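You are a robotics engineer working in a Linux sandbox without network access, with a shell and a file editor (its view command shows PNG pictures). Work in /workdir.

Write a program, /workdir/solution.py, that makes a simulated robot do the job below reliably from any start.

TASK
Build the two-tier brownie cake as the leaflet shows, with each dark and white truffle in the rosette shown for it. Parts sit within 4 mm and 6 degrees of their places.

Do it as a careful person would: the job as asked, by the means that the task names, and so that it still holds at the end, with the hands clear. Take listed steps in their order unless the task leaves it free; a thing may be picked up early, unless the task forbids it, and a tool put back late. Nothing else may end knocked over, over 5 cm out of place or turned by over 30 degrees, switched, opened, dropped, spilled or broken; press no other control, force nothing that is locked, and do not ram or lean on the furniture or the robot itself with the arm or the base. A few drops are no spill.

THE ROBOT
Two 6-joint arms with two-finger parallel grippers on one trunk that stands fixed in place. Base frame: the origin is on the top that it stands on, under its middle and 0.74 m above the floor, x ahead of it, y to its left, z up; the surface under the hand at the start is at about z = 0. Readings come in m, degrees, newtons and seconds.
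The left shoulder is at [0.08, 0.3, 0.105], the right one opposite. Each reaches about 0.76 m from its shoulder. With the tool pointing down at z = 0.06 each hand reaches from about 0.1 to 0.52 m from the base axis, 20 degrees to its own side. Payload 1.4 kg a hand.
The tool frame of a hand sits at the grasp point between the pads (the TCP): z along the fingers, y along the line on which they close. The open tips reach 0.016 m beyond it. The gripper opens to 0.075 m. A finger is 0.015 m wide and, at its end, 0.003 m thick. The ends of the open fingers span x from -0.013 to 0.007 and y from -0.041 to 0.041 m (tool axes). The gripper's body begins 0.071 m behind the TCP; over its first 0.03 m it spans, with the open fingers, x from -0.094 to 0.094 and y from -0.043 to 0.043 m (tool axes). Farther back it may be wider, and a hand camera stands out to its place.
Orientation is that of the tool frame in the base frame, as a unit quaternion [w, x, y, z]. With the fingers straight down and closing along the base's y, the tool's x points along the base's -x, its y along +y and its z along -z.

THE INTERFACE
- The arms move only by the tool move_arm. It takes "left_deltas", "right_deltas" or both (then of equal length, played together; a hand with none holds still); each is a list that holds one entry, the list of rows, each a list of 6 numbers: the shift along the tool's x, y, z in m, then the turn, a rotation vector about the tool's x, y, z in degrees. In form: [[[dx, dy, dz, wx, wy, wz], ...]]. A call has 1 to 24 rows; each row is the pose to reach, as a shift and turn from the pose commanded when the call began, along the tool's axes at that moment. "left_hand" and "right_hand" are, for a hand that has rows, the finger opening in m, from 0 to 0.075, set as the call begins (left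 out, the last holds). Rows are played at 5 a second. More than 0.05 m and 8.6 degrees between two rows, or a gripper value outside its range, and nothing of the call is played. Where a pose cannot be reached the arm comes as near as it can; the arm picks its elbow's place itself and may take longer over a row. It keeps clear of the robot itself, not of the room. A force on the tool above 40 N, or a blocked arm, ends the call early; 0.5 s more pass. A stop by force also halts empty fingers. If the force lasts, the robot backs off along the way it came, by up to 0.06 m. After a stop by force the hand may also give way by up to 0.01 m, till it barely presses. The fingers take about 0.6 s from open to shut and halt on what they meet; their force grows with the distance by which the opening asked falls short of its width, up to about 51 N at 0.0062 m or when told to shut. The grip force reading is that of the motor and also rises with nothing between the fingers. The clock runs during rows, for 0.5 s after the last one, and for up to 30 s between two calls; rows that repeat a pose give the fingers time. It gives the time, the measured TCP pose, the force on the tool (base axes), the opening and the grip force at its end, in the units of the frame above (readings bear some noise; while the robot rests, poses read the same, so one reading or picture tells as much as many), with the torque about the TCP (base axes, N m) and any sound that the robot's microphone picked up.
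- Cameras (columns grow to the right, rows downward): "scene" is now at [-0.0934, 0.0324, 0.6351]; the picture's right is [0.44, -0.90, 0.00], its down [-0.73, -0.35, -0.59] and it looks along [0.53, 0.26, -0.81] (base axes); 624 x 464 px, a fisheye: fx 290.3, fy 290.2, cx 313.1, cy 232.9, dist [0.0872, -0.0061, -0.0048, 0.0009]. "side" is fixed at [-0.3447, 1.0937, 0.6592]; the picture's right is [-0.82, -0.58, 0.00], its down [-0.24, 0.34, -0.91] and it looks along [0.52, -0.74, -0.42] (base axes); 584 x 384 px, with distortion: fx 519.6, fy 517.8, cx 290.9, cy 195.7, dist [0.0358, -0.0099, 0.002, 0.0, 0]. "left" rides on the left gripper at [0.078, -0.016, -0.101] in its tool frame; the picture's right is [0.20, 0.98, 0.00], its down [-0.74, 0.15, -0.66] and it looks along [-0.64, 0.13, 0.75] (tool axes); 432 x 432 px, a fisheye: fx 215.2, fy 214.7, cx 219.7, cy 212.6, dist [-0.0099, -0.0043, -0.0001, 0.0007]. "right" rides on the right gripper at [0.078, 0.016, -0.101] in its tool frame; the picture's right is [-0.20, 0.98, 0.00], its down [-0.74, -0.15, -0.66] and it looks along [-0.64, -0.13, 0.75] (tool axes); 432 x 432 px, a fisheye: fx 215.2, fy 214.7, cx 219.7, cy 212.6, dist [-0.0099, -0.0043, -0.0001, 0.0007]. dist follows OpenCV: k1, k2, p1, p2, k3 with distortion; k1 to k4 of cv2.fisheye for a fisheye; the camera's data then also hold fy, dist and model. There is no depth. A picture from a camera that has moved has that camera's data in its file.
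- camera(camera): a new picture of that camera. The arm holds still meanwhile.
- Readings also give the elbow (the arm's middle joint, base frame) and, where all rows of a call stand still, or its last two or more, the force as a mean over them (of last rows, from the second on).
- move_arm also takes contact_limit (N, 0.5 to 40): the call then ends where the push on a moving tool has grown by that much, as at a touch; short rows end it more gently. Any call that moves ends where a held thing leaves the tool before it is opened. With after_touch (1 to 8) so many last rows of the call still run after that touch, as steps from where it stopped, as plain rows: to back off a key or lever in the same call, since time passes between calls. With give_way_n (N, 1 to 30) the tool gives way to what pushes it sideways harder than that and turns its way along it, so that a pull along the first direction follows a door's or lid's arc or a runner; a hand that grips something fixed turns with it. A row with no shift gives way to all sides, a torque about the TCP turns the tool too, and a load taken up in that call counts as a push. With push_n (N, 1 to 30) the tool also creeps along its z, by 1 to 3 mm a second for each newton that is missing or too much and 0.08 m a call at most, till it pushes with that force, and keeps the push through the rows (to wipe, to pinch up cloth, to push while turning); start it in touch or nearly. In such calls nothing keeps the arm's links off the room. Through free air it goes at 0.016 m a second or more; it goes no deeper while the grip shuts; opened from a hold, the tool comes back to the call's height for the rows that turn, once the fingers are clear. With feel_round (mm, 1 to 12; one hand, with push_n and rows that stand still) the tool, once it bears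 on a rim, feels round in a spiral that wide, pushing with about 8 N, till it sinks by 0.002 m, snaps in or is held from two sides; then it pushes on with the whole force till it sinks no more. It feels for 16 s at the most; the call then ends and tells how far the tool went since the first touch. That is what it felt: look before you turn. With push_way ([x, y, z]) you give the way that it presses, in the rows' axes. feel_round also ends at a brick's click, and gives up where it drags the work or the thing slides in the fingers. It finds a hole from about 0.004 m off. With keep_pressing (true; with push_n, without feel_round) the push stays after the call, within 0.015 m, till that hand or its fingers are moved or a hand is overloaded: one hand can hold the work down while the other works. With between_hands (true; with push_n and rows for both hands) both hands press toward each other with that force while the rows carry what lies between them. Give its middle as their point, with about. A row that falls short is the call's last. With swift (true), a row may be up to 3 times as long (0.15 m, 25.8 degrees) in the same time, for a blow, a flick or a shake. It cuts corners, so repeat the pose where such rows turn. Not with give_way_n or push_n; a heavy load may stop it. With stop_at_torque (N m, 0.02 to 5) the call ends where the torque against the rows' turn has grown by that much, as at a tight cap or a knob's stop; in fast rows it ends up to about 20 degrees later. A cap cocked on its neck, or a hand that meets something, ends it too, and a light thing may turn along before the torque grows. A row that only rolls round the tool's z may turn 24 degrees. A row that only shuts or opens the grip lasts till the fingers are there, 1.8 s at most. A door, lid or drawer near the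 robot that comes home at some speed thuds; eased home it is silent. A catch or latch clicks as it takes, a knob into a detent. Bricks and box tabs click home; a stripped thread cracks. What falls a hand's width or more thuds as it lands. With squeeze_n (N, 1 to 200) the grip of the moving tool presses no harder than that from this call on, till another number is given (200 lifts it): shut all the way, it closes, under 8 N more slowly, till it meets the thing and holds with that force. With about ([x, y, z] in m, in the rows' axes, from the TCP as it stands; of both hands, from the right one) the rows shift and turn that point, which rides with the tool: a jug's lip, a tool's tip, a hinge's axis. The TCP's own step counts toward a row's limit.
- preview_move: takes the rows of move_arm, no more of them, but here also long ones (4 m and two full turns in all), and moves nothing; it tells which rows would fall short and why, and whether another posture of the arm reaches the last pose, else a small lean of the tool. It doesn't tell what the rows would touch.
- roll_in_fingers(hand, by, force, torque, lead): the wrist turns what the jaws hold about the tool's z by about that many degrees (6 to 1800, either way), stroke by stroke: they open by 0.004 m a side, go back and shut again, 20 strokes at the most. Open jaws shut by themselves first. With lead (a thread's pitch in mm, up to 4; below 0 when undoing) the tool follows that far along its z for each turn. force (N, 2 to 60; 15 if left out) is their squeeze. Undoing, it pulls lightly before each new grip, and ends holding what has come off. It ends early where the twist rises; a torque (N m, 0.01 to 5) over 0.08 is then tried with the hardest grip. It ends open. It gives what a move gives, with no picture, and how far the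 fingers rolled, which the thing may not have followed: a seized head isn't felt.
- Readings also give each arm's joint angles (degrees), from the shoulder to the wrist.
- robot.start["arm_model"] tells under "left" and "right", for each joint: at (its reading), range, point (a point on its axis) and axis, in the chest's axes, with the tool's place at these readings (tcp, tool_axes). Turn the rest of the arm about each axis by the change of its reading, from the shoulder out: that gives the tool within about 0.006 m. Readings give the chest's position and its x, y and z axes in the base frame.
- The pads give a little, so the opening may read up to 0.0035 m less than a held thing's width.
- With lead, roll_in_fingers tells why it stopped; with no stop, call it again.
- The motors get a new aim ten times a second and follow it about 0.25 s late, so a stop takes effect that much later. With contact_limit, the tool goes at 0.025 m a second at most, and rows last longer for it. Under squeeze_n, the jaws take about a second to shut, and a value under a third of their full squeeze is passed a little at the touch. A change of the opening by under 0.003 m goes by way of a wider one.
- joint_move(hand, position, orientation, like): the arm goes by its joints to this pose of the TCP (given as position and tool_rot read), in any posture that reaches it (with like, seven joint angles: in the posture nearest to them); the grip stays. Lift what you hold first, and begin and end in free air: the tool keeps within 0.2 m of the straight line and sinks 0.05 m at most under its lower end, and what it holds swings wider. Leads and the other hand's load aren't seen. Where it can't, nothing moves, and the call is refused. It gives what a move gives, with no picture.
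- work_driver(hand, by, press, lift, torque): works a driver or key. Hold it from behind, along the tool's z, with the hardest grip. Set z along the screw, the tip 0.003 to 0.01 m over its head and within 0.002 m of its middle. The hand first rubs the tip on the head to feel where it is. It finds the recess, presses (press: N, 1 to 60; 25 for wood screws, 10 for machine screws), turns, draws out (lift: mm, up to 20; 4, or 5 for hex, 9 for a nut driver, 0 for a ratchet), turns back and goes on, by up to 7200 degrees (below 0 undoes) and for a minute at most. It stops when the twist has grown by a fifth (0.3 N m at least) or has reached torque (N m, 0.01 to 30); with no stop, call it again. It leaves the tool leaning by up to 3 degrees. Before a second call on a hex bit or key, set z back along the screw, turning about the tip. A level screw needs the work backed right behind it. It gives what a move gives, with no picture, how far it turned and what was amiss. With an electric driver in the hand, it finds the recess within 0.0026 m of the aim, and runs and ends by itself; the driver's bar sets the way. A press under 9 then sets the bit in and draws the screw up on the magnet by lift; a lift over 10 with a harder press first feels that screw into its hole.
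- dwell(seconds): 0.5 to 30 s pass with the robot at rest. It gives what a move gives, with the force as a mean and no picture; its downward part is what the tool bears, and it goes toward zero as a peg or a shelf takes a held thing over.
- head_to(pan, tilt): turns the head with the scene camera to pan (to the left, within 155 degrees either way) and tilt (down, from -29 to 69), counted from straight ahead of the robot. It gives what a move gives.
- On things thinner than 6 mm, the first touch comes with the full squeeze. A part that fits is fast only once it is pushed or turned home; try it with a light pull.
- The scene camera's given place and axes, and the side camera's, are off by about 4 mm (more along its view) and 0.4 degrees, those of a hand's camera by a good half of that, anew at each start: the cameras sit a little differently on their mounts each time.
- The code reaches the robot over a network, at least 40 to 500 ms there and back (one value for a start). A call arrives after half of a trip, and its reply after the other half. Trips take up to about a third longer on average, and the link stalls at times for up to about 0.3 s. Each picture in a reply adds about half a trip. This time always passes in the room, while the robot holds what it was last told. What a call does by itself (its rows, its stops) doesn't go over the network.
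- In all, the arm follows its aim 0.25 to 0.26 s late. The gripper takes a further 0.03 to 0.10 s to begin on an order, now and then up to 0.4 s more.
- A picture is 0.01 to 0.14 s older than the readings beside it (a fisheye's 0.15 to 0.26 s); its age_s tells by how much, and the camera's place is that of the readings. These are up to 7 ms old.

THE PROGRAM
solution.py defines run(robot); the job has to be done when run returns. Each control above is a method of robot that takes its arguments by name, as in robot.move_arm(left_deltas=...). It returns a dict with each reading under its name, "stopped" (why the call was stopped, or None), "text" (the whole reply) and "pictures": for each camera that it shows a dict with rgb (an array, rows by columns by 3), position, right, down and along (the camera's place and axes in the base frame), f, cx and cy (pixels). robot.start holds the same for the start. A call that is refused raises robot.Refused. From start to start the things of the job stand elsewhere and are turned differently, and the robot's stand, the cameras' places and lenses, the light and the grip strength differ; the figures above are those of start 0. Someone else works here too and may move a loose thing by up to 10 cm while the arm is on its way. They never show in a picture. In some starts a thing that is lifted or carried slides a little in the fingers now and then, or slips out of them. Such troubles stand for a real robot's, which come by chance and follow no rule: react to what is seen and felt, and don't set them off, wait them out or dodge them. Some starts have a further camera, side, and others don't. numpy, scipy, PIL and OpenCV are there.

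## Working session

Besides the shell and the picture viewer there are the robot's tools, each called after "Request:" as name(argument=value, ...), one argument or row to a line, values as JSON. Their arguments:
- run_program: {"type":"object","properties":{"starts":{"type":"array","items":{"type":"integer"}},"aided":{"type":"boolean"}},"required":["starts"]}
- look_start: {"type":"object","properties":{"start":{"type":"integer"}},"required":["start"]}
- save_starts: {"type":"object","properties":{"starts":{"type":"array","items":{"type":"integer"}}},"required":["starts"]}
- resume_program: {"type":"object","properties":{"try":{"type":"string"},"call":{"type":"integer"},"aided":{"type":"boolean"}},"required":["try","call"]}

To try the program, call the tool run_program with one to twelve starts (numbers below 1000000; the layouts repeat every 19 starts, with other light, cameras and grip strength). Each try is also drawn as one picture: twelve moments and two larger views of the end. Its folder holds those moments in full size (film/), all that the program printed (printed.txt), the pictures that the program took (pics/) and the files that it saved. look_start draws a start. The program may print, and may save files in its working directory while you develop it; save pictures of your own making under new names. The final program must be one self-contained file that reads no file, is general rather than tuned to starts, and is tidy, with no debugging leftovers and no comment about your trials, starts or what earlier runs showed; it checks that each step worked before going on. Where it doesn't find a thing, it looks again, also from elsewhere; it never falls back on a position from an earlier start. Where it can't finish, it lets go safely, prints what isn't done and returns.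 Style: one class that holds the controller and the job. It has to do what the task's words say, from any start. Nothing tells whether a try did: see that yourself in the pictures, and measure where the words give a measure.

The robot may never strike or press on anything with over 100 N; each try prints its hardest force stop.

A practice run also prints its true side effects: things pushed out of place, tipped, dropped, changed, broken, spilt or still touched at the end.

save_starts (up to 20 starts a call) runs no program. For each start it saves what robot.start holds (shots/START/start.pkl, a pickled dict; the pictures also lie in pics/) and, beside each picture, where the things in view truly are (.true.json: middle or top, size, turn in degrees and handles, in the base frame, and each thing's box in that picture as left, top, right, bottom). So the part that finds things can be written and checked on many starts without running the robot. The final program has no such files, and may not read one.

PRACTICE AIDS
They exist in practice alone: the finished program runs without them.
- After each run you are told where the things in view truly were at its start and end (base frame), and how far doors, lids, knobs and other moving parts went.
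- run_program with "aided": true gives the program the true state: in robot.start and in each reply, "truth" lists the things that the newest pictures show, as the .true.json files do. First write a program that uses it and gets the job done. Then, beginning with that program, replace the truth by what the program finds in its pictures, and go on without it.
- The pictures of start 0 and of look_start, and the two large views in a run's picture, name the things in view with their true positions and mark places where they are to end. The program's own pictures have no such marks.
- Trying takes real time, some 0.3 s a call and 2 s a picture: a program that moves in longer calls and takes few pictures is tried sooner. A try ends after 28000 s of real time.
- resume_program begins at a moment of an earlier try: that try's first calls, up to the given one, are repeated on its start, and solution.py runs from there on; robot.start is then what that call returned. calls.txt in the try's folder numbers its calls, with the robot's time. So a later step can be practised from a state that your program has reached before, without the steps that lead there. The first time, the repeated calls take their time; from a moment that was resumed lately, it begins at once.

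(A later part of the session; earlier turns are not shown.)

```bash
cd /workdir && cat src/e_motion.py
```

```text
# ------------------------------------------------------------------ the controller and the job

class Trouble(Exception):
    """A step did not work; the caller looks again and tries anew."""


class CakeBuilder:
    def __init__(self, robot):
        self.robot = robot
        self.random = np.random.default_rng(0)
        self.arms = [make_arm(name, robot.start) for name in ("left", "right")]
        self.note(robot.start)
        self.scene_errors = np.zeros(6)
        self.things = [Record(kind=sort, T=None, base=None, site=None) for sort in LOOSE]
        self.things += [Record(kind=sort, T=None, base=self.the(on), local=local, site=None) for sort, on, local in STORED]
        self.cake = self.the(CAKE)
        doubts = [ARM_DOUBT, ARM_DOUBT, spread(5, 0.45)] + [LOST] * len(self.things)
        self.doubt = np.diag(np.concatenate(doubts) ** 2)
        slots = np.split(np.arange(len(self.doubt)), np.cumsum([len(part) for part in doubts]))
        self.arms[0].slots, self.arms[1].slots, self.scene_slots = slots[:3]
        for thing, own in zip(self.things, slots[3:]):
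            thing.slots, thing.failed = own, []
        self.greys = {}
        self.unchecked = None

    # -------------------------------------------------------------- where the things are

    def the(self, sort):
        return next(thing for thing in self.things if thing.kind is sort)

    def is_held(self, thing):
        return any(thing is arm.held for arm in self.arms)

    def missing(self):
        return [thing for thing in self.things if thing.T is None and thing.base is None and not self.is_held(thing)]

    def put(self, thing, T, base=None):
        """Notes a thing's new pose, on the table or on a base that it then moves with; None if it is not known."""
        thing.T, thing.base, thing.site = T, base, None
        thing.local = None if base is None else inverse(base.T) @ T
        self.doubt[thing.slots] = self.doubt[:, thing.slots] = 0
        self.doubt[thing.slots, thing.slots] = LOST ** 2
        self.settle()

    def settle(self):
        for thing in self.things:
            if thing.base is not None:
                thing.T = None if thing.base.T is None else thing.base.T @ thing.local

    def bodies(self, *but):
        """All things whose place is known, those in a hand too."""
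        poses = [(thing, thing.T) for thing in self.things if thing.T is not None]
        poses += [(arm.held, self.tool(arm) @ arm.grip) for arm in self.arms if arm.held]
        return [placed(body, T) for thing, T in poses if not any(thing is one for one in but) for body in thing.kind.bodies]

    # -------------------------------------------------------------- readings

    def call(self, control, **arguments):
        try:
            reply = getattr(self.robot, control)(**arguments)
        except self.robot.Refused as refusal:
            raise Trouble(f"{control} was refused: {refusal}") from None
        self.note(reply)
        return reply

    def note(self, reply):
        """Takes the motors' angles from the joint readings, refined by the tool's pose; both are rounded."""
        for arm in self.arms:
            if f"{arm.name}_position" in reply:
                turn = Rotation.from_quat(np.roll(reply[f"{arm.name}_tool_rot"], -1)).as_rotvec()
                arm.reading = pose(reply[f"{arm.name}_position"], turn)
                arm.angles = list(reply[f"{arm.name}_joint angles"])
                arm.width, arm.force = reply[f"{arm.name}_grip_width"], reply[f"{arm.name}_grip_force"]
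                angles, grain = np.array(arm.angles)[JOINTS], spread(0.05, 0.035)
                effect, miss = levers(arm, angles) / grain, gap(arm.reading, read_tool(arm, angles)) / grain
                self.locate(arm, angles + np.linalg.solve(effect @ effect.T + np.eye(6) / 0.04 ** 2, effect @ miss))

    def locate(self, arm, motors):
        """The links follow the motors only once the play between them is taken up."""
        arm.motors = motors
        arm.aim = arm.aim if arm.synced else motors
        arm.q = arm.q.clip(motors - PLAY, motors + PLAY)

    def tool(self, arm):
        return true_tool(arm, arm.q)

    def other(self, arm):
        return self.arms[arm is self.arms[0]]

    # -------------------------------------------------------------- moving

    def sync(self, arm):
        """Rows count from the pose last commanded; a move by joints makes that pose known."""
        aim = arm.motors
        T = read_tool(arm, aim)
        self.call("joint_move", hand=arm.name, position=T[:3, 3].tolist(), like=arm.angles,
                  orientation=np.roll(Rotation.from_matrix(T[:3, :3]).as_quat(), 1).tolist())
        arm.aim, arm.synced = aim, True

    def play(self, arm, aims, opening=None, **options):
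        """Sends the motors through these aims, one row each, or more where a step is long."""
        if opening is not None:
            arm.opening = float(np.clip(opening, 0, OPEN))
            options[f"{arm.name}_hand"] = arm.opening
        aims = np.vstack([arm.aim, aims])
        poses = read_tool(arm, aims)
        steps = gap(poses[1:], poses[:-1])
        counts = 1 + np.maximum(np.linalg.norm(steps[:, :3], axis=1) / 0.046, np.linalg.norm(steps[:, 3:], axis=1) / 0.14)
        aims = np.vstack([np.linspace(a, b, int(n) + 1)[1:] for a, b, n in zip(aims, aims[1:], counts)])
        for first in range(0, len(aims), 24):
            part = aims[first:first + 24]
            rows = gap(inverse(read_tool(arm, arm.aim)) @ read_tool(arm, part), np.eye(4)) / ([1] * 3 + [DEG] * 3)
            for aim in part:
                arm.aim, arm.q = aim, arm.q.clip(aim - 2 * FRICTION - PLAY, aim + 2 * FRICTION + PLAY)
            reply = self.call("move_arm", **{f"{arm.name}_deltas": [rows.tolist()]}, **options)
            short = [key for key in reply if "out of reach" in key]
            if reply["stopped"] or short:
                arm.aim, arm.synced = arm.motors, False
                raise Trouble(f"the {arm.name} arm stopped: {reply['stopped'] or reply[short[0]]}")

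    def drive(self, arm, path, rest=3, free=True, **options):
        """Follows the postures, aiming each joint ahead by as much as its friction has lately held it back.

        Only a move that is free of any touch, and comes to rest, tells about the friction.
        """
        if not arm.synced:
            self.sync(arm)
        last, aims = arm.q, [arm.aim]
        for q in path:
            moving = np.abs(q - last) > 0.05
            arm.way, last = np.where(moving, np.sign(q - last), arm.way), np.where(moving, q, last)
            aims.append(np.where(moving, last + arm.sag + arm.way * (arm.friction + PLAY), aims[-1]))
        self.play(arm, aims[1:] + aims[-1:] * rest, **options)
        if rest and free:
            lag = (arm.aim - arm.motors - arm.sag - arm.way * arm.friction).clip(-0.3, 0.3) * (aims[-1] != aims[0])
            arm.sag = (arm.sag + 0.35 * lag).clip(-0.5, 0.5)
            arm.friction = (arm.friction + 0.2 * lag * arm.way).clip(0.6 * FRICTION, 1.5 * FRICTION)

    def slide(self, arm, goal, step=0.012, **options):
        """Moves the tool straight to the goal."""
        start = self.tool(arm)
        way = gap(goal, start)
        count = int(max(np.linalg.norm(way[:3]) / step, np.linalg.norm(way[3:]) / (4 * DEG))) + 1
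        parts = np.linspace(0, 1, count + 1)[1:, None]
        poses = pose(start[:3, 3] + parts * way[:3], parts * way[3:]) @ pose(-start[:3, 3]) @ start
        path, _ = solve(arm, poses, arm.q)
        if leeway(arm, path).min() < min(-1.5, leeway(arm, arm.q) - 0.5):
            raise Trouble(f"the {arm.name} arm cannot reach there")
        self.drive(arm, path, **options)

    def line_up(self, arm, goal, point, turn_deg, height):
        """Creeps on, that high over the goal, until lowering the shoulder alone takes this point of the tool there.

        A joint that starts jerks, the more so if it has to turn back; so as few of them move as will do.
        """
        grain = spread(0.4, [1.5, 1.5, turn_deg])
        choices = np.array([(a, 1, *b) for a, *b in product((0, 1), repeat=5)])
        for _ in range(6):
            T, effect = self.tool(arm), levers(arm, arm.q, point) / grain
            miss = np.r_[(carry(goal, point[None]) - carry(T, point[None]))[0], gap(goal, T)[3:]] / grain
            steps = miss @ np.linalg.pinv(effect * choices[..., None])
            jerks = np.where(steps * arm.way > 0, 0.06, 0.09 + PLAY / 4) * choices * [1, 0, 1, 1, 1, 1]
            best = (((miss - steps @ effect) ** 2).sum(1) + jerks ** 2 @ (effect ** 2).sum(1)).argmin()
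            self.say("  lu", (miss - miss[2] / effect[1, 2] * effect[1]) * grain * ([1e3] * 3 + [57] * 3), "h %.1f" % (-miss[2] * .4), steps[best], level=3)  #DEV
            if best == 0 or np.linalg.norm(miss - steps[0] @ effect) < 1.5:
                break
            step = steps[best]
            step[1] += height / grain[2] / effect[1, 2]
            step[1] *= abs(step[1]) > 0.25
            self.drive(arm, [arm.q + step])

    def sink(self, arm, point, z):
        """Lowers this point of the tool to the height z by the shoulder alone, which does not stray sideways."""
        drop = z - carry(self.tool(arm), point[None])[0, 2]
        step = np.eye(6)[1] * drop / levers(arm, arm.q, point)[1, 2]
        self.drive(arm, np.linspace(arm.q, arm.q + step, int(abs(drop) / 0.003) + 2)[1:], free=False)

    def set_fingers(self, arm, opening, rows=3, **options):
        """Opens or shuts the fingers with the motors at ease, so that the hand does not spring, and waits for them."""
        if not arm.synced:
            self.sync(arm)
        for count in (rows, 2, 2, 2):
            self.play(arm, [arm.motors + arm.sag] * count, opening, **options)
            if arm.force > 3 if opening == 0 else abs(arm.width - arm.opening) < 2 * MM:
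                break

    # -------------------------------------------------------------- finding a way

    def room(self, arm, q, opening, load=None, but=(), later=False):
        """The least room round the arm in each of the postures q; later, the other arm will be parked."""
        balls = arm_balls(arm, q, opening, load)
        room = np.minimum(clearance(balls, self.bodies(arm.held, *but) + [POLE]),
                          (balls[..., 2] - balls[..., 3])[..., 2:].min(-1))
        trunk = np.concatenate([balls[..., :ELBOW, :3], balls[..., :1, :3] * [0, 0, 0.5] + arm.points[0] * [1, 1, 0]], -2)
        palm = balls[..., PALM:PALM + len(PALM_BALLS), None, :]
        folded = np.linalg.norm(palm[..., :3] - trunk[..., None, :, :], axis=-1) - palm[..., 3] - FOLD[:, None]
        mate = arm_balls(self.other(arm), PARKED if later else self.other(arm).q, OPEN)
        mate, own = mate[mate[:, 3] > 0.012], balls[..., np.r_[:PALM, PALM:balls.shape[-2]:3], :]
        apart = (cdist(own[..., :3].reshape(-1, 3), mate[:, :3]) - mate[:, 3]).min(1).reshape(own.shape[:-1]) - own[..., 3]
        return np.min([room, 4 * folded.min((-1, -2)), apart.min(-1) - (0.04 if later else 0.025)], 0)

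    def load(self, sort, grip):
        return np.c_[carry(grip, sort.balls[:, :3]), sort.balls[:, 3]]

    def room_now(self, arm, q):
        """The same with the fingers and their load as they are."""
        return self.room(arm, q, arm.width, self.load(arm.held.kind, arm.grip) if arm.held else None)

    def travel(self, arm, goal, opening=None):
        """Takes the arm to the posture goal along the shortest way found that keeps clear; the fingers widen only there."""
        load = self.load(arm.held.kind, arm.grip) if arm.held else None
        wider = opening is not None and opening > arm.opening
        weights = np.array([1, 1.2, 1, 0.7, 0.6, 0.5])
        floor = 0.1 if self.missing() else 0.05

        def rooms(path):
            """The room to all that is known, and the height over whatever may stand on the table unknown."""
            balls = arm_balls(arm, path, arm.width, load)[:, WRIST:]
            return np.array([self.room_now(arm, path), (balls[..., 2] - balls[..., 3]).min(1) - floor])

        ends = rooms(np.array([arm.q, goal]))
        if ends[0, 1] < 0:
            raise Trouble(f"there is no room for the {arm.name} arm where it is to go")

        def trace(corners, step):
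            run = np.r_[0, np.cumsum(np.linalg.norm(np.diff(corners, axis=0) * weights, axis=1) + 1e-6)]
            at = run[-1] * step(run[-1])
            return np.stack([np.interp(at, run, column) for column in corners.T], 1), at

        def is_clear(corners, margin):
            for spacing in (8, 1.5):
                path, at = trace(corners, lambda length: np.linspace(0, 1, int(length / spacing) + 2))
                needed = np.minimum(ends[:, :1] + at * 0.8 * MM, ends[:, 1:] + (at[-1] - at) * 0.8 * MM).clip(None, margin)
                if (rooms(path) < needed - 1.5 * MM).any():
                    return False
            return True

        raises = np.array([[0, -a, a * k, -a * m, 0, 0] for a in (6, 13, 22, 34) for k, m in ((0, 0), (0.7, 0.3))] + [[0] * 6])
        plain = [np.array([arm.q, arm.q + a, goal + b, goal]) for a, b in product(raises, raises)]
        odd = [np.array([arm.q, arm.q + a, (arm.q + goal) / 2 + c, goal + b, goal]) for a, b, c in zip(
            self.random.choice(raises, 150), self.random.choice(raises, 150),
            self.random.normal([0, -25, 10, -15, 0, 0], [25, 15, 20, 20, 10, 20], (150, 6)))]
        for margin, ways in ((0.025, plain), (0.025, odd), (0.012, plain + odd)):
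            ways = [way for way in ways if leeway(arm, way).min() >= min(0, leeway(arm, way[[0, -1]]).min())]
            for way in sorted(ways, key=lambda way: np.linalg.norm(np.diff(way, axis=0) * weights, axis=1).sum()):
                if is_clear(way, margin):
                    path, _ = trace(way, lambda length: (1 - np.cos(np.linspace(0, np.pi, int(length / 3.2) + 3)[1:])) / 2)
                    self.drive(arm, path, opening=None if wider else opening)
                    if wider:
                        self.play(arm, [arm.aim] * 2, opening)
                    return
        raise Trouble(f"no clear way for the {arm.name} arm")

    def park(self, arm, swing=0):
        """Folds the arm away, raised or swung outward if something tall stands under it."""
        goals = PARKED + [[swing + out, 0, -rise, rise, 0, 0] for out in (0, -25, -50) for rise in (0, 15, 30)]
        goal = goals[self.room_now(arm, goals).clip(None, 0.04).argmax()]
        if np.abs(arm.q - goal).max() > 4:
            self.travel(arm, goal)

    def rise(self, arm, height):
        """Raises the tool straight up or, where that is out of reach, by the shoulder."""
        goal = lifted(self.tool(arm), height)
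        if solve(arm, goal, arm.q)[1]:
            self.slide(arm, goal, free=False)
        else:
            self.sink(arm, np.zeros(3), goal[2, 3])

    def go(self, arm, q, opening=None):
        self.park(self.other(arm))
        self.travel(arm, q, opening)
```

```bash
cd /workdir && cat src/f_look.py src/g_handle.py
```

```text
    # -------------------------------------------------------------- looking

    def eye(self, arm, source, errors):
        """A camera's true pose: a hand camera's from the arm's posture, the scene camera's from its given pose."""
        if arm is None:
            return source @ pose(errors[..., :3], errors[..., 3:])
        return true_tool(arm, source, errors) @ arm.mount @ pose(errors[..., 12:15], errors[..., 15:])

    def look(self, arm=None, masked=True):
        """A view from this arm's hand, or from the head."""
        name = arm.name if arm else "scene"
        picture = self.call("camera", camera=name)["pictures"][name]
        given = camera_pose(picture)
        if arm:
            arm.mount = inverse(arm.reading) @ given if arm.mount is None else arm.mount
            self.doubt[arm.slots[:6], arm.slots[:6]] += 0.02 ** 2
            self.locate(arm, solve(arm, given @ inverse(arm.mount), arm.motors, read_tool, 3)[0])
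        view = make_view(picture, given)
        view.arm, view.source = arm, arm.q if arm else given
        self.refresh(view)
        for each in self.arms if masked else []:
            balls = arm_balls(each, each.q, each.width)[:ELBOW + 3 if each is arm else None]
            balls = np.vstack([balls, beads(50, (0, 0, 20), (0, 0, 70)) + np.r_[each.points[0, :2], 0, 0]])
            distances = np.linalg.norm(balls[:, :3] - view.T[:3, 3], axis=1)
            sizes = view.focus[0] * (balls[:, 3] + (0.006 if each.calibrated else 0.014)) / distances
            for pixel, size in zip(project(view, balls[:, :3]), sizes):
                cv2.circle(view.blind, tuple(pixel.clip(-5000, 5000).astype(int).tolist()), int(size) + 1, 1, -1)
        grey = table_grey(view, self.bodies())
        self.greys[name] = self.greys.get(name, np.full(3, 128)) if grey is None else grey
        view.hue = hues(view.tone, self.greys[name])
        return view

    def refresh(self, view):
        arm = view.arm
        view.T = self.eye(arm, view.source, arm.errors if arm else self.scene_errors)
        if arm:
            view.tool = true_tool(arm, view.source)
            view.bodies = hand_bodies(view.tool, arm.width)

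    def learn(self, view, thing, fit):
        """A Kalman step on the errors of arms and cameras and on the things' places, from one view of one thing."""
        arm = view.arm
        errors = arm.errors if arm else self.scene_errors
        own = np.r_[arm.slots if arm else self.scene_slots, thing.slots]
        seen = inverse(view.T) @ fit.T

        def nudged(T, change):
            return upright(T[:3, 3] + change * [1, 1, 0], change[..., 2] / DEG) @ pose(-T[:3, 3]) @ T

        def misfit(x):
            return gap(self.eye(arm, view.source, errors + x[..., :-3]) @ seen, nudged(thing.T, x[..., -3:]))

        loose = spread(0.3, 0.06) if thing is self.cake else spread(8, 2) if thing.kind is LEAFLET else spread(0.5 if arm else 3, 0.3)
        noise = np.linalg.inv(fit.info + np.eye(6)) * (1 if thing is self.cake else 2) + np.diag(loose ** 2)
        for moved in (False, True):
            doubt = self.doubt.copy()
            doubt[thing.slots, thing.slots] += moved * LOST ** 2
            x = np.zeros(len(doubt))
            for _ in range(3):
                slope = (misfit(x[own] + 1e-5 * np.eye(len(own))) - misfit(x[own])).T / 1e-5
                surprise = slope @ x[own] - misfit(x[own])
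                wander = slope[:, :6] * (0.07 if arm else 0)
                expected = slope @ doubt[np.ix_(own, own)] @ slope.T + noise + wander @ wander.T
                gain = doubt[:, own] @ slope.T @ np.linalg.inv(expected)
                x = gain @ surprise
            fit.surprise = surprise @ np.linalg.solve(expected, surprise); fit.moved = moved
            if fit.surprise < 40:
                self.doubt = doubt - gain @ expected @ gain.T
                self.scene_errors = self.scene_errors + x[self.scene_slots]
                for each in self.arms:
                    each.errors = each.errors + x[each.slots]
                for each in self.things:
                    each.T = None if each.T is None else nudged(each.T, x[each.slots])
                self.settle()
                self.refresh(view)
                fit.T = view.T @ seen
                return True
        return False

    def see(self, view, thing, rough=False):
        """Finds the thing near its known place and learns from it; returns its pose as this view shows it, or None."""
        sort, bodies = thing.kind, self.bodies(thing)
        if thing.base is not None and thing.base.kind in (RACK, HOLDER):
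            T = self.see(view, thing.base)
            return None if T is None else T @ thing.local
        near = spread([5, 5, 2], [0.6, 0.6, 3]), lambda: level_moves(view, thing.T, 0.013)
        far = near[0], lambda: level_moves(view, thing.T, 0.032)
        wide = spread(30, 6), lambda: camera_swings(view, thing.T)
        fixture = view.arm and (sort is RACK or sort is HOLDER)
        for doubt, moves in [wide] if rough else [near, wide] if view.arm and sort is CAKE else [near, far] if fixture else [near]:
            fit = match(view, sort, thing.T, doubt, bodies, moves())
            self.last = fit  #DEV
            if fit.score < (0.7 if fixture else 0.5) or fit.share < (0.12 if sort is CAKE else 0.3):
                continue
            if thing.base is not None:
                return fit.T
            if colouring(view, sort, fit.T, bodies) > 0.25 and self.learn(view, thing, fit):
                steady = match(view, sort, thing.T, spread([2, 2, 0.6], [0.15, 0.15, 1]), bodies)
                return steady.T if steady.score > 0.5 else fit.T
        return None

    def review(self, view):
        """Follows the things on the table that this view shows, drops those that are gone and looks for the missing."""
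        for thing in self.things:
            if thing.T is None or thing.base is not None or (view.arm and thing.kind is LEAFLET):
                continue
            points, bodies = carry(thing.T, thing.kind.patches[0][0]), self.bodies(thing)
            close = not view.arm or np.linalg.norm(thing.T[:3, 3] - view.T[:3, 3]) < 0.35
            if close and visible(view, points, bodies, 4 * MM).mean() > 0.7 and self.see(view, thing) is None:
                gone = colouring(view, thing.kind, thing.T, bodies) < 0.35
                if not gone and not view.arm:
                    other = sighting(view, CAKE, bodies) if thing is self.cake else None
                    gone = thing is not self.cake or other and np.linalg.norm(gap(other.T, thing.T)[:3]) > 0.013
                if gone:
                    self.say("GONE", thing.kind.name, thing.T[:3, 3] * 1e3)  #DEV
                    self.put(thing, None)
        for thing in self.missing():
            fit = sighting(view, thing.kind, self.bodies()) if thing.kind.ring is not None else None
            if fit:
                self.say("found", thing.kind.name, fit.T[:3, 3] * 1e3, "m%.2f s%.2f h%.2f" % (fit.merit, fit.score, fit.share), level=2)  #DEV
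                self.put(thing, upright(fit.T[:3, 3] * [1, 1, 0], heading(fit.T[:3, 0])))
                self.learn(view, thing, fit)

    def survey(self):
        """Looks over the table from the head, and from the hands, swinging the arms about while anything is missing."""
        ready = [arm for arm in self.arms if arm.calibrated]
        for swing in (0, -60, -95, -30, 50) if ready else (0, -60):
            for arm in self.arms:
                self.park(arm, swing)
            for arm in [None] + ready:
                self.review(self.look(arm))
                if not self.missing():
                    return

    def require(self, thing):
        if thing.T is None:
            raise Trouble(f"the {thing.kind.name} is not to be seen")

    def face(self, arm, target, turn, pitch, distance):
        """Brings the hand's camera, clear of everything, to see the target from above, nearly as wished."""
        distances, asides = (0.06, 0.09, 0.11, 0.13, 0.16, 0.2, 0.25, 0.32, 0.39), (0.035, -0.02, -0.07, -0.14)
        wishes = np.array(list(product(range(-90, 91, 15), range(0, 61, 10), asides, [0], distances)))
        poses = pointing(target, heading(target - arm.points[0]) + wishes[:, 0], wishes[:, 1]) @ pose(-wishes[:, 2:])
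        q, good = solve(arm, poses)
        good &= q[:, 2] > BENT
        good[good] = self.room(arm, q[good], OPEN, later=True) > (0.025 if arm.calibrated else 0.045)
        if not good.any():
            raise Trouble(f"the {arm.name} hand finds no place to look from")
        steep = np.arcsin(unit(carry(poses, PALM_BALLS[None, -2, :3])[:, 0] - target)[:, 2]) / DEG
        costs = np.abs(wishes - [turn, pitch, 0.035, 0, distance]) @ [0.5, 1, 100, 0, 400] + 5 * (38 - steep).clip(0)
        self.go(arm, q[good][(costs + self.random.uniform(0, 10, len(q)))[good].argmin()], OPEN)

    def calibrate(self, arm):
        """Learns the arm's errors by viewing the cake from several sides."""
        wishes = [(0, 20, 0.12), (-60, 10, 0.11), (60, 10, 0.11), (45, 40, 0.12), (0, 0, 0.09), (-45, 40, 0.12), (0, 40, 0.2)]
        seen = 0
        for wish in wishes + wishes[:3]:
            self.face(arm, self.cake.T[:3, 3] + CAKE_TOP * UP, *wish)
            if self.see(self.look(arm), self.cake, rough=seen < 3) is None:
                self.say("cake not seen %.2f %.2f" % (self.last.score, self.last.share))  #DEV
                self.survey()
                self.require(self.cake)
            else:
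                seen += 1
            if seen == len(wishes):
                break
        arm.calibrated, arm.lessons = seen >= 3, arm.lessons + 1

    # -------------------------------------------------------------- planning a move

    def strain(self, arm, poses, heights, opening, but, load=None, shut=None):
        """How awkward these tool poses are, each also raised by the heights; infinite where one cannot be had.

        The load must be clear at the last height, and the fingers, when shut to that width, at the first.
        """
        stack = np.stack([lifted(poses, height) for height in heights], 1)
        q, good = solve(arm, stack)
        good = (good & (q[..., 2] > BENT)).all(1)
        cost = np.full(len(poses), np.inf)
        if good.any():
            kept = q[good]
            room = self.room(arm, kept, opening, but=but, later=True).min(1)
            if load is not None:
                room = np.minimum(room, self.room(arm, kept[:, -1], opening, load, but, later=True))
            if shut is not None:
                room = np.minimum(room, self.room(arm, kept[:, 0], shut, but=but, later=True))
            reach = np.linalg.norm(poses[good, :2, 3] - arm.points[0, :2], axis=1)
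            cost[good] = ((kept[:, 0, 5] / 70) ** 2 + ((kept[:, 0, 4] - 90) / 30) ** 2 + (reach / 0.48) ** 4
                          + (10 - leeway(arm, kept).min(1)).clip(0) / 4 + (BENT + 12 - kept[..., 2].min(1)).clip(0) / 6
                          + (12 - room / MM).clip(0) / 3
                          + np.where(room > 2 * MM, 0, np.inf) + np.where(leeway(arm, kept).min(1) > 1.5, 0, np.inf))
        return cost, q[:, -1]

    def grasps(self, thing):
        """Tool poses whose fingers close on the thing, with their pitches."""
        sort, T = thing.kind, thing.T
        yaws = heading(T[:3, 0]) + (np.array([0, 180]) if sort is PLAQUE else np.arange(0, 360, 15))
        yaws, pitches = np.array(list(product(yaws, range(-48, 65, 4) if sort is PLAQUE else range(-48, 73, 8)))).T
        rise = sort.tips + (5 * np.cos(pitches * DEG) + 8 * np.abs(np.sin(pitches * DEG))) * MM
        return pointing(T[:3, 3] + np.outer(rise, UP), yaws, pitches) @ pose([MM, 0, -11 * MM]), pitches

    def landings(self, arm, thing, grip, seats, entry):
        """How awkward it is to put the thing, held with this grip, in each of the seats."""
        sort = thing.kind
        heights = [6 * MM, entry + 0.01, max(entry + APPROACH, sort.height - sort.tips + 0.008)]
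        return self.strain(arm, seats @ inverse(grip), heights, sort.width + LETTING_GO, [thing],
                           self.load(sort, grip), sort.width)[0]

    def plan(self, thing, seats, entry):
        """The easiest way for one hand to take the thing to one of the seats, or None."""
        sort, best = thing.kind, None
        poses, pitches = self.grasps(thing)
        for arm in self.arms:
            costs, above = self.strain(arm, poses, [2 * MM, hover(sort) / 2, hover(sort)], gape(sort), [thing], shut=sort.width)
            costs += ((pitches - 8) / 22) ** 2 + 50 * (not arm.calibrated)
            for failure in thing.failed:
                costs += 10 * (failure.arm is arm) * (np.linalg.norm(gap(poses, failure.grasp)[:, 3:], axis=1) < 20 * DEG)
            tried = set()
            for k in np.argsort(costs)[:np.isfinite(costs).sum()]:
                grip = inverse(poses[k]) @ thing.T
                key = tuple((grip[:3, 0 if sort is PLAQUE else 2] * 2).round(1))
                if key in tried or (best and costs[k] > best.cost):
                    continue
                tried.add(key)
                cost = costs[k] + self.landings(arm, thing, grip, seats, entry).min()
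                if cost < (best.cost if best else np.inf):
                    best = Record(cost=cost, thing=thing, seats=seats, arm=arm, grip=grip, grasp=poses[k], above=above[k])
                    best.pitch = pitches[k]  #DEV
        return best

    def free_spots(self, thing, near):
        """Poses in which the thing can be left on the table, with room for the fingers: for each spot all its turns."""
        places = table_points(0.045, (0.16, 0.5), (-0.45, 0.46))
        size = np.linalg.norm(thing.kind.balls[:, :2], axis=1).max() + thing.kind.balls[0, 3]
        balls = np.c_[places + 0.01 * UP, np.full(len(places), size)]
        places = places[clearance(balls[:, None], self.bodies(thing)) > 0.035]
        detours = np.linalg.norm(places - [0.3, 0, 0], axis=1) + 0.5 * np.linalg.norm(places - near, axis=1)
        return upright(places[np.argsort(detours)[:16], None], np.arange(0.0, 360, 20))

    def relay(self, thing, seats, entry):
        """The first of two moves by way of the table, for a thing that no grasp takes easily to its seats; or None."""
        best = None
        for turns in self.free_spots(thing, thing.T[:3, 3]):
            for spots in turns[::2, None] if thing.kind is PLAQUE else [turns]:
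                second = self.plan(Record(kind=thing.kind, T=spots[0], failed=[]), seats, entry)
                first = second and (not best or second.cost < best.cost) and self.plan(thing, spots, 0)
                if first:
                    first.cost = max(first.cost, second.cost)
                    best = easiest([best, first])
            if best and best.cost < AWKWARD / 2:
                break
        return best

    # -------------------------------------------------------------- picking up

    def pick(self, plan):
        arm, thing, sort = plan.arm, plan.thing, plan.thing.kind
        thing.failed.append(plan)
        self.go(arm, plan.above, gape(sort))
        for last in (False, True):
            view = self.look(arm)
            if not last:
                self.review(view)
            T = None if thing.T is None else self.see(view, thing)
            self.tell("see", thing, T)  #DEV
            if T is None or np.linalg.norm(gap(T, plan.grasp @ plan.grip)[:3]) > 0.025:
                raise Trouble(f"the {sort.name} is not where it was")
            grasp = pose(carry(T, sort.tips * UP[None])[0] - carry(thing.T, sort.tips * UP[None])[0]) @ thing.T @ inverse(plan.grip)
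            if self.room(arm, solve(arm, lifted(grasp, 2 * MM), arm.q)[0], gape(sort), but=[thing]) < -2 * MM:
                raise Trouble(f"there is no room round the {sort.name}")
            if not last:
                self.slide(arm, lifted(grasp, hover(sort) - 0.012))
        self.slide(arm, lifted(grasp, 0.008), step=0.008)
        for _ in range(3):
            self.slide(arm, grasp, step=0.004)
            if np.abs(gap(self.tool(arm), grasp)[:3]).max() < 1.2 * MM:
                break
        self.say("at grasp", gap(self.tool(arm), grasp) * ([1e3] * 3 + [57] * 3), level=2)  #DEV
        grip = centred(inverse(self.tool(arm)) @ T, sort)
        self.set_fingers(arm, 0, rows=7, squeeze_n=sort.squeeze)
        if not sort.width - 5 * MM < arm.width < sort.width + 3 * MM:
            raise Trouble(f"the fingers did not close on the {sort.name}")
        self.put(thing, None)
        arm.held, arm.grip, arm.taken = thing, grip, grip
        self.slide(arm, lifted(self.tool(arm), 0.02), step=0.005, rest=0, free=False)
        self.rise(arm, hover(sort) - 0.02)
        thing.failed.pop()

    def see_load(self, view, pressed=False):
        """Measures how the held thing sits between the fingers.

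        One camera cannot tell a slide downward from a shift toward it. So the fit keeps close to the grip
        as it was taken, unless the thing has clearly slid, or was pressed on something and may have swung.
        """
        arm, sort = view.arm, view.arm.held.kind
        if arm.width < sort.width - 5 * MM:
            raise Trouble(f"the {sort.name} has slipped out")
        axes = upright(view.tool[:3, 3], heading(view.tool[:3, 1]) - 90)

        def fit(level, down, swing, shifts, swings=(0,)):
            T = view.tool @ arm.taken
            moves = pose(block(shifts[0], (0,), shifts[1])[:, None], np.outer(swings, [0, DEG, 0])).reshape(-1, 4, 4)
            shade = [placed(SHADED_TOP, T)] if sort is PILLAR else []
            found = match(view, sort, T, spread([level, 0.5, down], [0.6, swing, 0.6]), self.bodies(arm.held) + shade,
                          axes @ moves @ inverse(axes), axes, 0.6 * MM)
            self.say("  load", gap(inverse(axes) @ found.T, inverse(axes) @ T) * ([1e3] * 3 + [57] * 3), "s%.2f h%.2f w%.1f" % (found.score, found.share, arm.width * 1e3), self.versus(sort, found.T), level=2)  #DEV
            return found

        near = np.arange(-3, 3.1, 0.5)
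        best = fit(3, 0.7, 5, (2 * near, [0]), 2 * near) if pressed else fit(1.2, 1, 1.5, (near, [0]))
        if not pressed:
            slid = fit(0.5, 8, 0.5, ([0], np.arange(-20, 0, 0.5)))
            strayed = np.linalg.norm(gap(best.T, view.tool @ arm.taken)[:3]) / MM
            if (view.tool @ arm.taken - slid.T)[2, 3] > 3.5 * MM and slid.score > max(best.score + 0.08 - 0.05 * strayed, 0.5):
                self.say("SLID", (view.tool @ arm.taken - slid.T)[2, 3] * 1e3)  #DEV
                best, pressed = slid, True
        if best.score > 0.4:
            arm.grip = inverse(view.tool) @ best.T
            arm.taken = arm.grip if pressed else arm.taken

    def see_sockets(self, arm):
        """Shows the plate's underside to the other hand, to learn how its three sockets are turned."""
        mate, plans = self.other(arm), []
        for place in block((240, 310), np.array([0, 70, 140]) * arm.side, (230, 260, 290)):
            toward = heading(mate.points[0] - place)
            yaws, pitches = np.array(list(product(toward + 180 + np.arange(-45, 46, 15), (80, 90, 100)))).T
            tools = pointing(place, yaws, pitches) @ pose([0.05, 0, -0.085])
            more, viewing = self.strain(mate, tools, [0], OPEN, [])
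            more += ((pitches - 95) / 20) ** 2
            ways, leans, spins = np.array(list(product(toward + np.arange(-75, 76, 25), (15, 28), range(0, 360, 30)))).T
            plates = upright(place, ways) @ pose(turn=np.outer(leans, [0, -DEG, 0])) @ upright([0, 0, 0], spins)
            costs, shown = self.strain(arm, plates @ inverse(arm.grip), [0], arm.width, [], self.load(PLATE, arm.grip))
            slant = np.arccos(plates[:, :3, 2] @ unit(place - (tools @ mate.mount)[:, :3, 3]).T) / DEG
            total = costs[:, None] + more + ((slant - 45).clip(0) / 7) ** 2
            k, m = np.unravel_index(total.argmin(), total.shape)
            self.say("  show", place * 1e3, total[k, m].round(1), slant[k, m].round(), level=3)  #DEV
            plans.append((total[k, m], shown[k], viewing[m]))
        for cost, shown, viewing in sorted(plans, key=lambda plan: plan[0])[:4]:
            if np.isfinite(cost):
                self.go(arm, shown)
                self.see_load(self.look(arm))
                self.travel(mate, viewing, OPEN)
                view, T = self.look(mate, masked=False), self.tool(arm) @ arm.grip
                shifts, yaws = np.linspace(-8, 8, 13) * MM, np.arange(-60.0, 60, 3)
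                moves = upright(np.array(list(product(shifts, shifts, [0])))[:, None], yaws).reshape(-1, 4, 4)
                fit = match(view, SOCKETS, T, spread(4, [1.5, 1.5, 60]), [], T @ moves @ inverse(T), T)
                self.say("sockets", gap(inverse(T) @ fit.T, np.eye(4)) * ([1e3] * 3 + [57] * 3), "s%.2f h%.2f yaw %.1f" % (fit.score, fit.share, heading(fit.T[:3, 0])), self.versus(PLATE, fit.T))  #DEV
                if fit.score > 0.6 and fit.share > 0.6:
                    spin = upright([0, 0, 0], heading((inverse(T) @ fit.T)[:3, 0]))
                    arm.grip, arm.taken = arm.grip @ spin, arm.taken @ spin
                    return
        raise Trouble("the plate's sockets could not be seen")
```

```bash
cd /workdir && cat src/h_place.py
```

```text
    # -------------------------------------------------------------- putting in place

    def seats(self, site):
        self.require(self.the(site.on))
        return self.the(site.on).T @ site.T @ site.spins

    def see_seat(self, view, site, spin):
        """Where this view shows the place of a part, or None."""
        support = self.the(site.on)
        if support is not self.cake:
            self.see(view, self.cake)
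        T = self.see(view, support)
        self.tell("see", support, T)  #DEV
        return None if T is None else T @ site.T @ spin

    def place(self, arm, site):
        thing, seats = arm.held, self.seats(site)
        costs = self.landings(arm, thing, arm.grip, seats, site.entry)
        if not np.isfinite(costs.min()):
            self.set_down(arm)
            raise Trouble(f"the {thing.kind.name} cannot be put in place as it was held")
        spin, seat = site.spins[costs.argmin()], seats[costs.argmin()]
        self.go(arm, solve(arm, lifted(seat, site.entry + APPROACH) @ inverse(arm.grip))[0])
        for attempt, nudge in enumerate(np.vstack([np.zeros((2, 3)), around(3) * 1.5 * MM, around(3, 60) * 2.5 * MM])):
            for last in (False, True):
                view = self.look(arm)
                self.see_load(view, pressed=attempt > 0 and not last)
                seat = self.see_seat(view, site, spin)
                if seat is None:
                    raise Trouble(f"the {site.on.name} is not where it was")
                goal, foot = pose(nudge) @ lifted(seat, site.entry - 0.003) @ inverse(arm.grip), arm.grip[:3, 3]
                if not last:
                    q = solve(arm, goal, arm.q)[0]
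                    self.slide(arm, true_tool(arm, q + np.eye(6)[1] * 0.01 / levers(arm, q, foot)[1, 2]), step=0.005)
            self.line_up(arm, goal, foot, 1.5 if len(site.spins) <= 3 else 8, 0.007)
            self.sink(arm, foot, seat[2, 3] + site.entry - 0.007)
            height = self.lower(arm, seat, site.entry)
            self.say("seat" if height < SEATED else "BLOCKED", (self.tool(arm) @ arm.grip - seat)[:3, 3] * 1e3)  #DEV
            if height < SEATED:
                break
            # It stands on the rim, which tells how high its foot really is in the hand.
            error = height - site.entry + MM
            arm.taken = arm.grip = inverse(self.tool(arm)) @ lifted(self.tool(arm) @ arm.grip, -0.7 * error * (0.003 < abs(error) < 0.009))
            self.slide(arm, lifted(seat, site.entry + 0.012) @ inverse(arm.grip), step=0.005)
        else:
            raise Trouble(f"the {thing.kind.name} does not go in")
        self.let_go(arm, self.the(site.on).T @ site.T @ spin, self.the(site.on))
        self.unchecked = arm, thing, site, spin
        self.inspect(*self.unchecked)

    def lower(self, arm, seat, entry):
        """Lowers the load step by step till it bears, and wiggles it if it sticks past the rim. Returns its height then."""
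        def height():
            return (self.tool(arm) @ arm.grip)[2, 3] - seat[2, 3]

        stalls = 0
        self.say("sunk", (self.tool(arm) @ arm.grip - seat)[:3, 3] * 1e3, level=2)  #DEV
        while -0.002 < height() < entry - 0.0015 and stalls < (2 if height() > 0.0025 else 1):
            before = height()
            goal = lifted(seat, max(before - 0.007, -0.005)) @ inverse(arm.grip)
            if stalls:
                self.say("  wiggle", height() * 1e3)  #DEV
                circle = pose(np.vstack([around(8)] * 2) * 2 * MM) @ goal
                self.drive(arm, solve(arm, circle, arm.q)[0], rest=0)
            self.slide(arm, goal, step=0.0035, free=False)
            self.say("  down", (self.tool(arm) @ arm.grip - seat)[:3, 3] * 1e3, level=3)  #DEV
            stalls = stalls + 1 if before - height() < 0.002 else 0
        return height()

    def set_down(self, arm, spots=None):
        """Leaves the held thing in the handiest of these poses on the table, or on any free spot."""
        thing = arm.held
        spots = self.free_spots(thing, self.tool(arm)[:3, 3]).reshape(-1, 4, 4) if spots is None else spots
        costs = self.landings(arm, thing, arm.grip, spots, 0)
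        if not np.isfinite(costs).any():
            raise Trouble(f"there is no place for the {thing.kind.name} on the table")
        spot = spots[costs.argmin()]
        self.go(arm, solve(arm, lifted(spot, 2 * APPROACH) @ inverse(arm.grip))[0])
        view = self.look(arm)
        self.see_load(view)
        self.review(view)
        if not np.isfinite(self.landings(arm, thing, arm.grip, spot[None], 0)[0]):
            raise Trouble(f"the place for the {thing.kind.name} is no longer free")
        for height in (0.015, 0.007):
            self.slide(arm, lifted(spot, height) @ inverse(arm.grip), step=0.006)
        if self.lower(arm, spot, APPROACH) > 2 * SEATED:
            raise Trouble(f"the {thing.kind.name} does not come down on the table")
        self.let_go(arm, spot)

    def let_go(self, arm, T, base=None):
        thing = arm.held
        self.set_fingers(arm, 0, rows=1)
        self.put(thing, T, base)
        arm.held = None
        self.set_fingers(arm, thing.kind.width + LETTING_GO, rows=4)
        self.slide(arm, lifted(self.tool(arm), 0.012), step=0.005, rest=0)
        self.rise(arm, thing.kind.height - thing.kind.tips)

    def inspect(self, arm, thing, site, spin):
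        """Counts the step as done if the part is seen in its place, from here or else from another side."""
        sort, support, fits = thing.kind, thing.base, []
        self.require(support)
        for turn in (None, 50, -50):
            if turn is not None:
                self.face(arm, thing.T[:3, 3] + sort.height * UP, turn, 20, 0.06)
            view = self.look(arm)
            seat = self.see_seat(view, site, spin)
            if seat is None:
                continue
            fit = match(view, sort, seat, spread([2.5, 2.5, 1.5], 3), self.bodies(thing), level_moves(view, seat, 0.008))
            self.say("CHECK", thing.kind.name, gap(fit.T, seat) * ([1e3] * 3 + [57] * 3), "s%.2f h%.2f" % (fit.score, fit.share), self.versus(thing.kind, seat))  #DEV
            self.unchecked = None
            if fit.score > (0.75 if sort is PILLAR else 0.5) and fit.share > 0.2:
                if np.linalg.norm(gap(fit.T, seat)[:3]) < 4 * MM and tilt(fit.T) < 5:
                    thing.site = site
                    return
                fits.append(support.T @ site.T @ spin @ inverse(seat) @ fit.T)
        if not self.unchecked:
            self.put(thing, *((fits[-1], support) if fits else (None,)))
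        raise Trouble(f"the {sort.name} is not seen in its place")

    # -------------------------------------------------------------- the job

    def do_step(self, site):
        """Fetches a part for the site and puts it there, or at least brings it nearer."""
        if self.unchecked:
            return self.inspect(*self.unchecked)
        arm = next((arm for arm in self.arms if arm.held), None)
        if arm is None:
            if any(thing.kind is site.kind for thing in self.missing()):
                self.survey()
            seats = self.seats(site)
            parts = [thing for thing in self.things if thing.kind is site.kind and thing.site is None and thing.T is not None]
            plan = easiest(self.plan(thing, seats, site.entry) for thing in parts)
            if plan is None or plan.cost > AWKWARD:
                first = easiest(self.relay(thing, seats, site.entry) for thing in parts)
                if first and (plan is None or first.cost < plan.cost - 2):
                    self.say("=== RELAY", site.kind.name, first.arm.name, "pitch", first.pitch, "cost %.1f" % first.cost, first.seats[0, :2, 3] * 1e3)  #DEV
                    self.pick(first)
                    return self.set_down(first.arm, first.seats)
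            if plan is None:
                raise Trouble(f"no {site.kind.name} can be taken to its place")
            self.say("===", site.kind.name, plan.arm.name, "pitch", plan.pitch, "cost %.1f" % plan.cost)  #DEV
            arm = plan.arm
            self.pick(plan)
        if site.kind is PLATE:
            self.see_sockets(arm)
        self.place(arm, site)

    def recover(self):
        """After trouble: frees the hands of what they do not hold, raises them and looks over the table."""
        for arm in self.arms:
            self.set_fingers(arm, 0 if arm.held else arm.opening, rows=2)
            if arm.held and arm.width < arm.held.kind.width - 5 * MM:
                arm.held = None
            if not arm.held and arm.opening == 0:
                self.set_fingers(arm, arm.width + LETTING_GO)
            if self.room_now(arm, arm.q) < 0.01:
                self.rise(arm, 0.04)
        self.survey()

    def undone(self):
        return [site for site in STEPS if not any(thing.site is site for thing in self.things)]

    def build(self):
        self.call("head_to", pan=0, tilt=54)
        tries, upset = 0, True
        while self.undone() and tries < 10:
            site = self.undone()[0]
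            try:
                if upset:
                    self.recover()
                for arm in self.arms:
                    if not arm.calibrated and arm.lessons < 3:
                        self.require(self.cake)
                        self.calibrate(arm)
                    if arm.held and tries % 4 == 3:
                        self.set_down(arm)
                self.do_step(site)
                upset = False
            except Trouble as trouble:
                self.say("TROUBLE", trouble)  #DEV
                upset = True
            tries = tries + 1 if any(site is one for one in self.undone()) else 0
        self.finish()

    def finish(self):
        """Leaves what is still held on the table, takes the hands away and tells what is not done."""
        for arm, _ in product(self.arms, range(3)):
            try:
                if arm.held:
                    self.set_down(arm)
                self.park(arm)
            except Trouble as trouble:
                print("While clearing away:", trouble)
        if self.undone():
            print("Not done:", ", ".join(site.kind.name for site in self.undone()))
```

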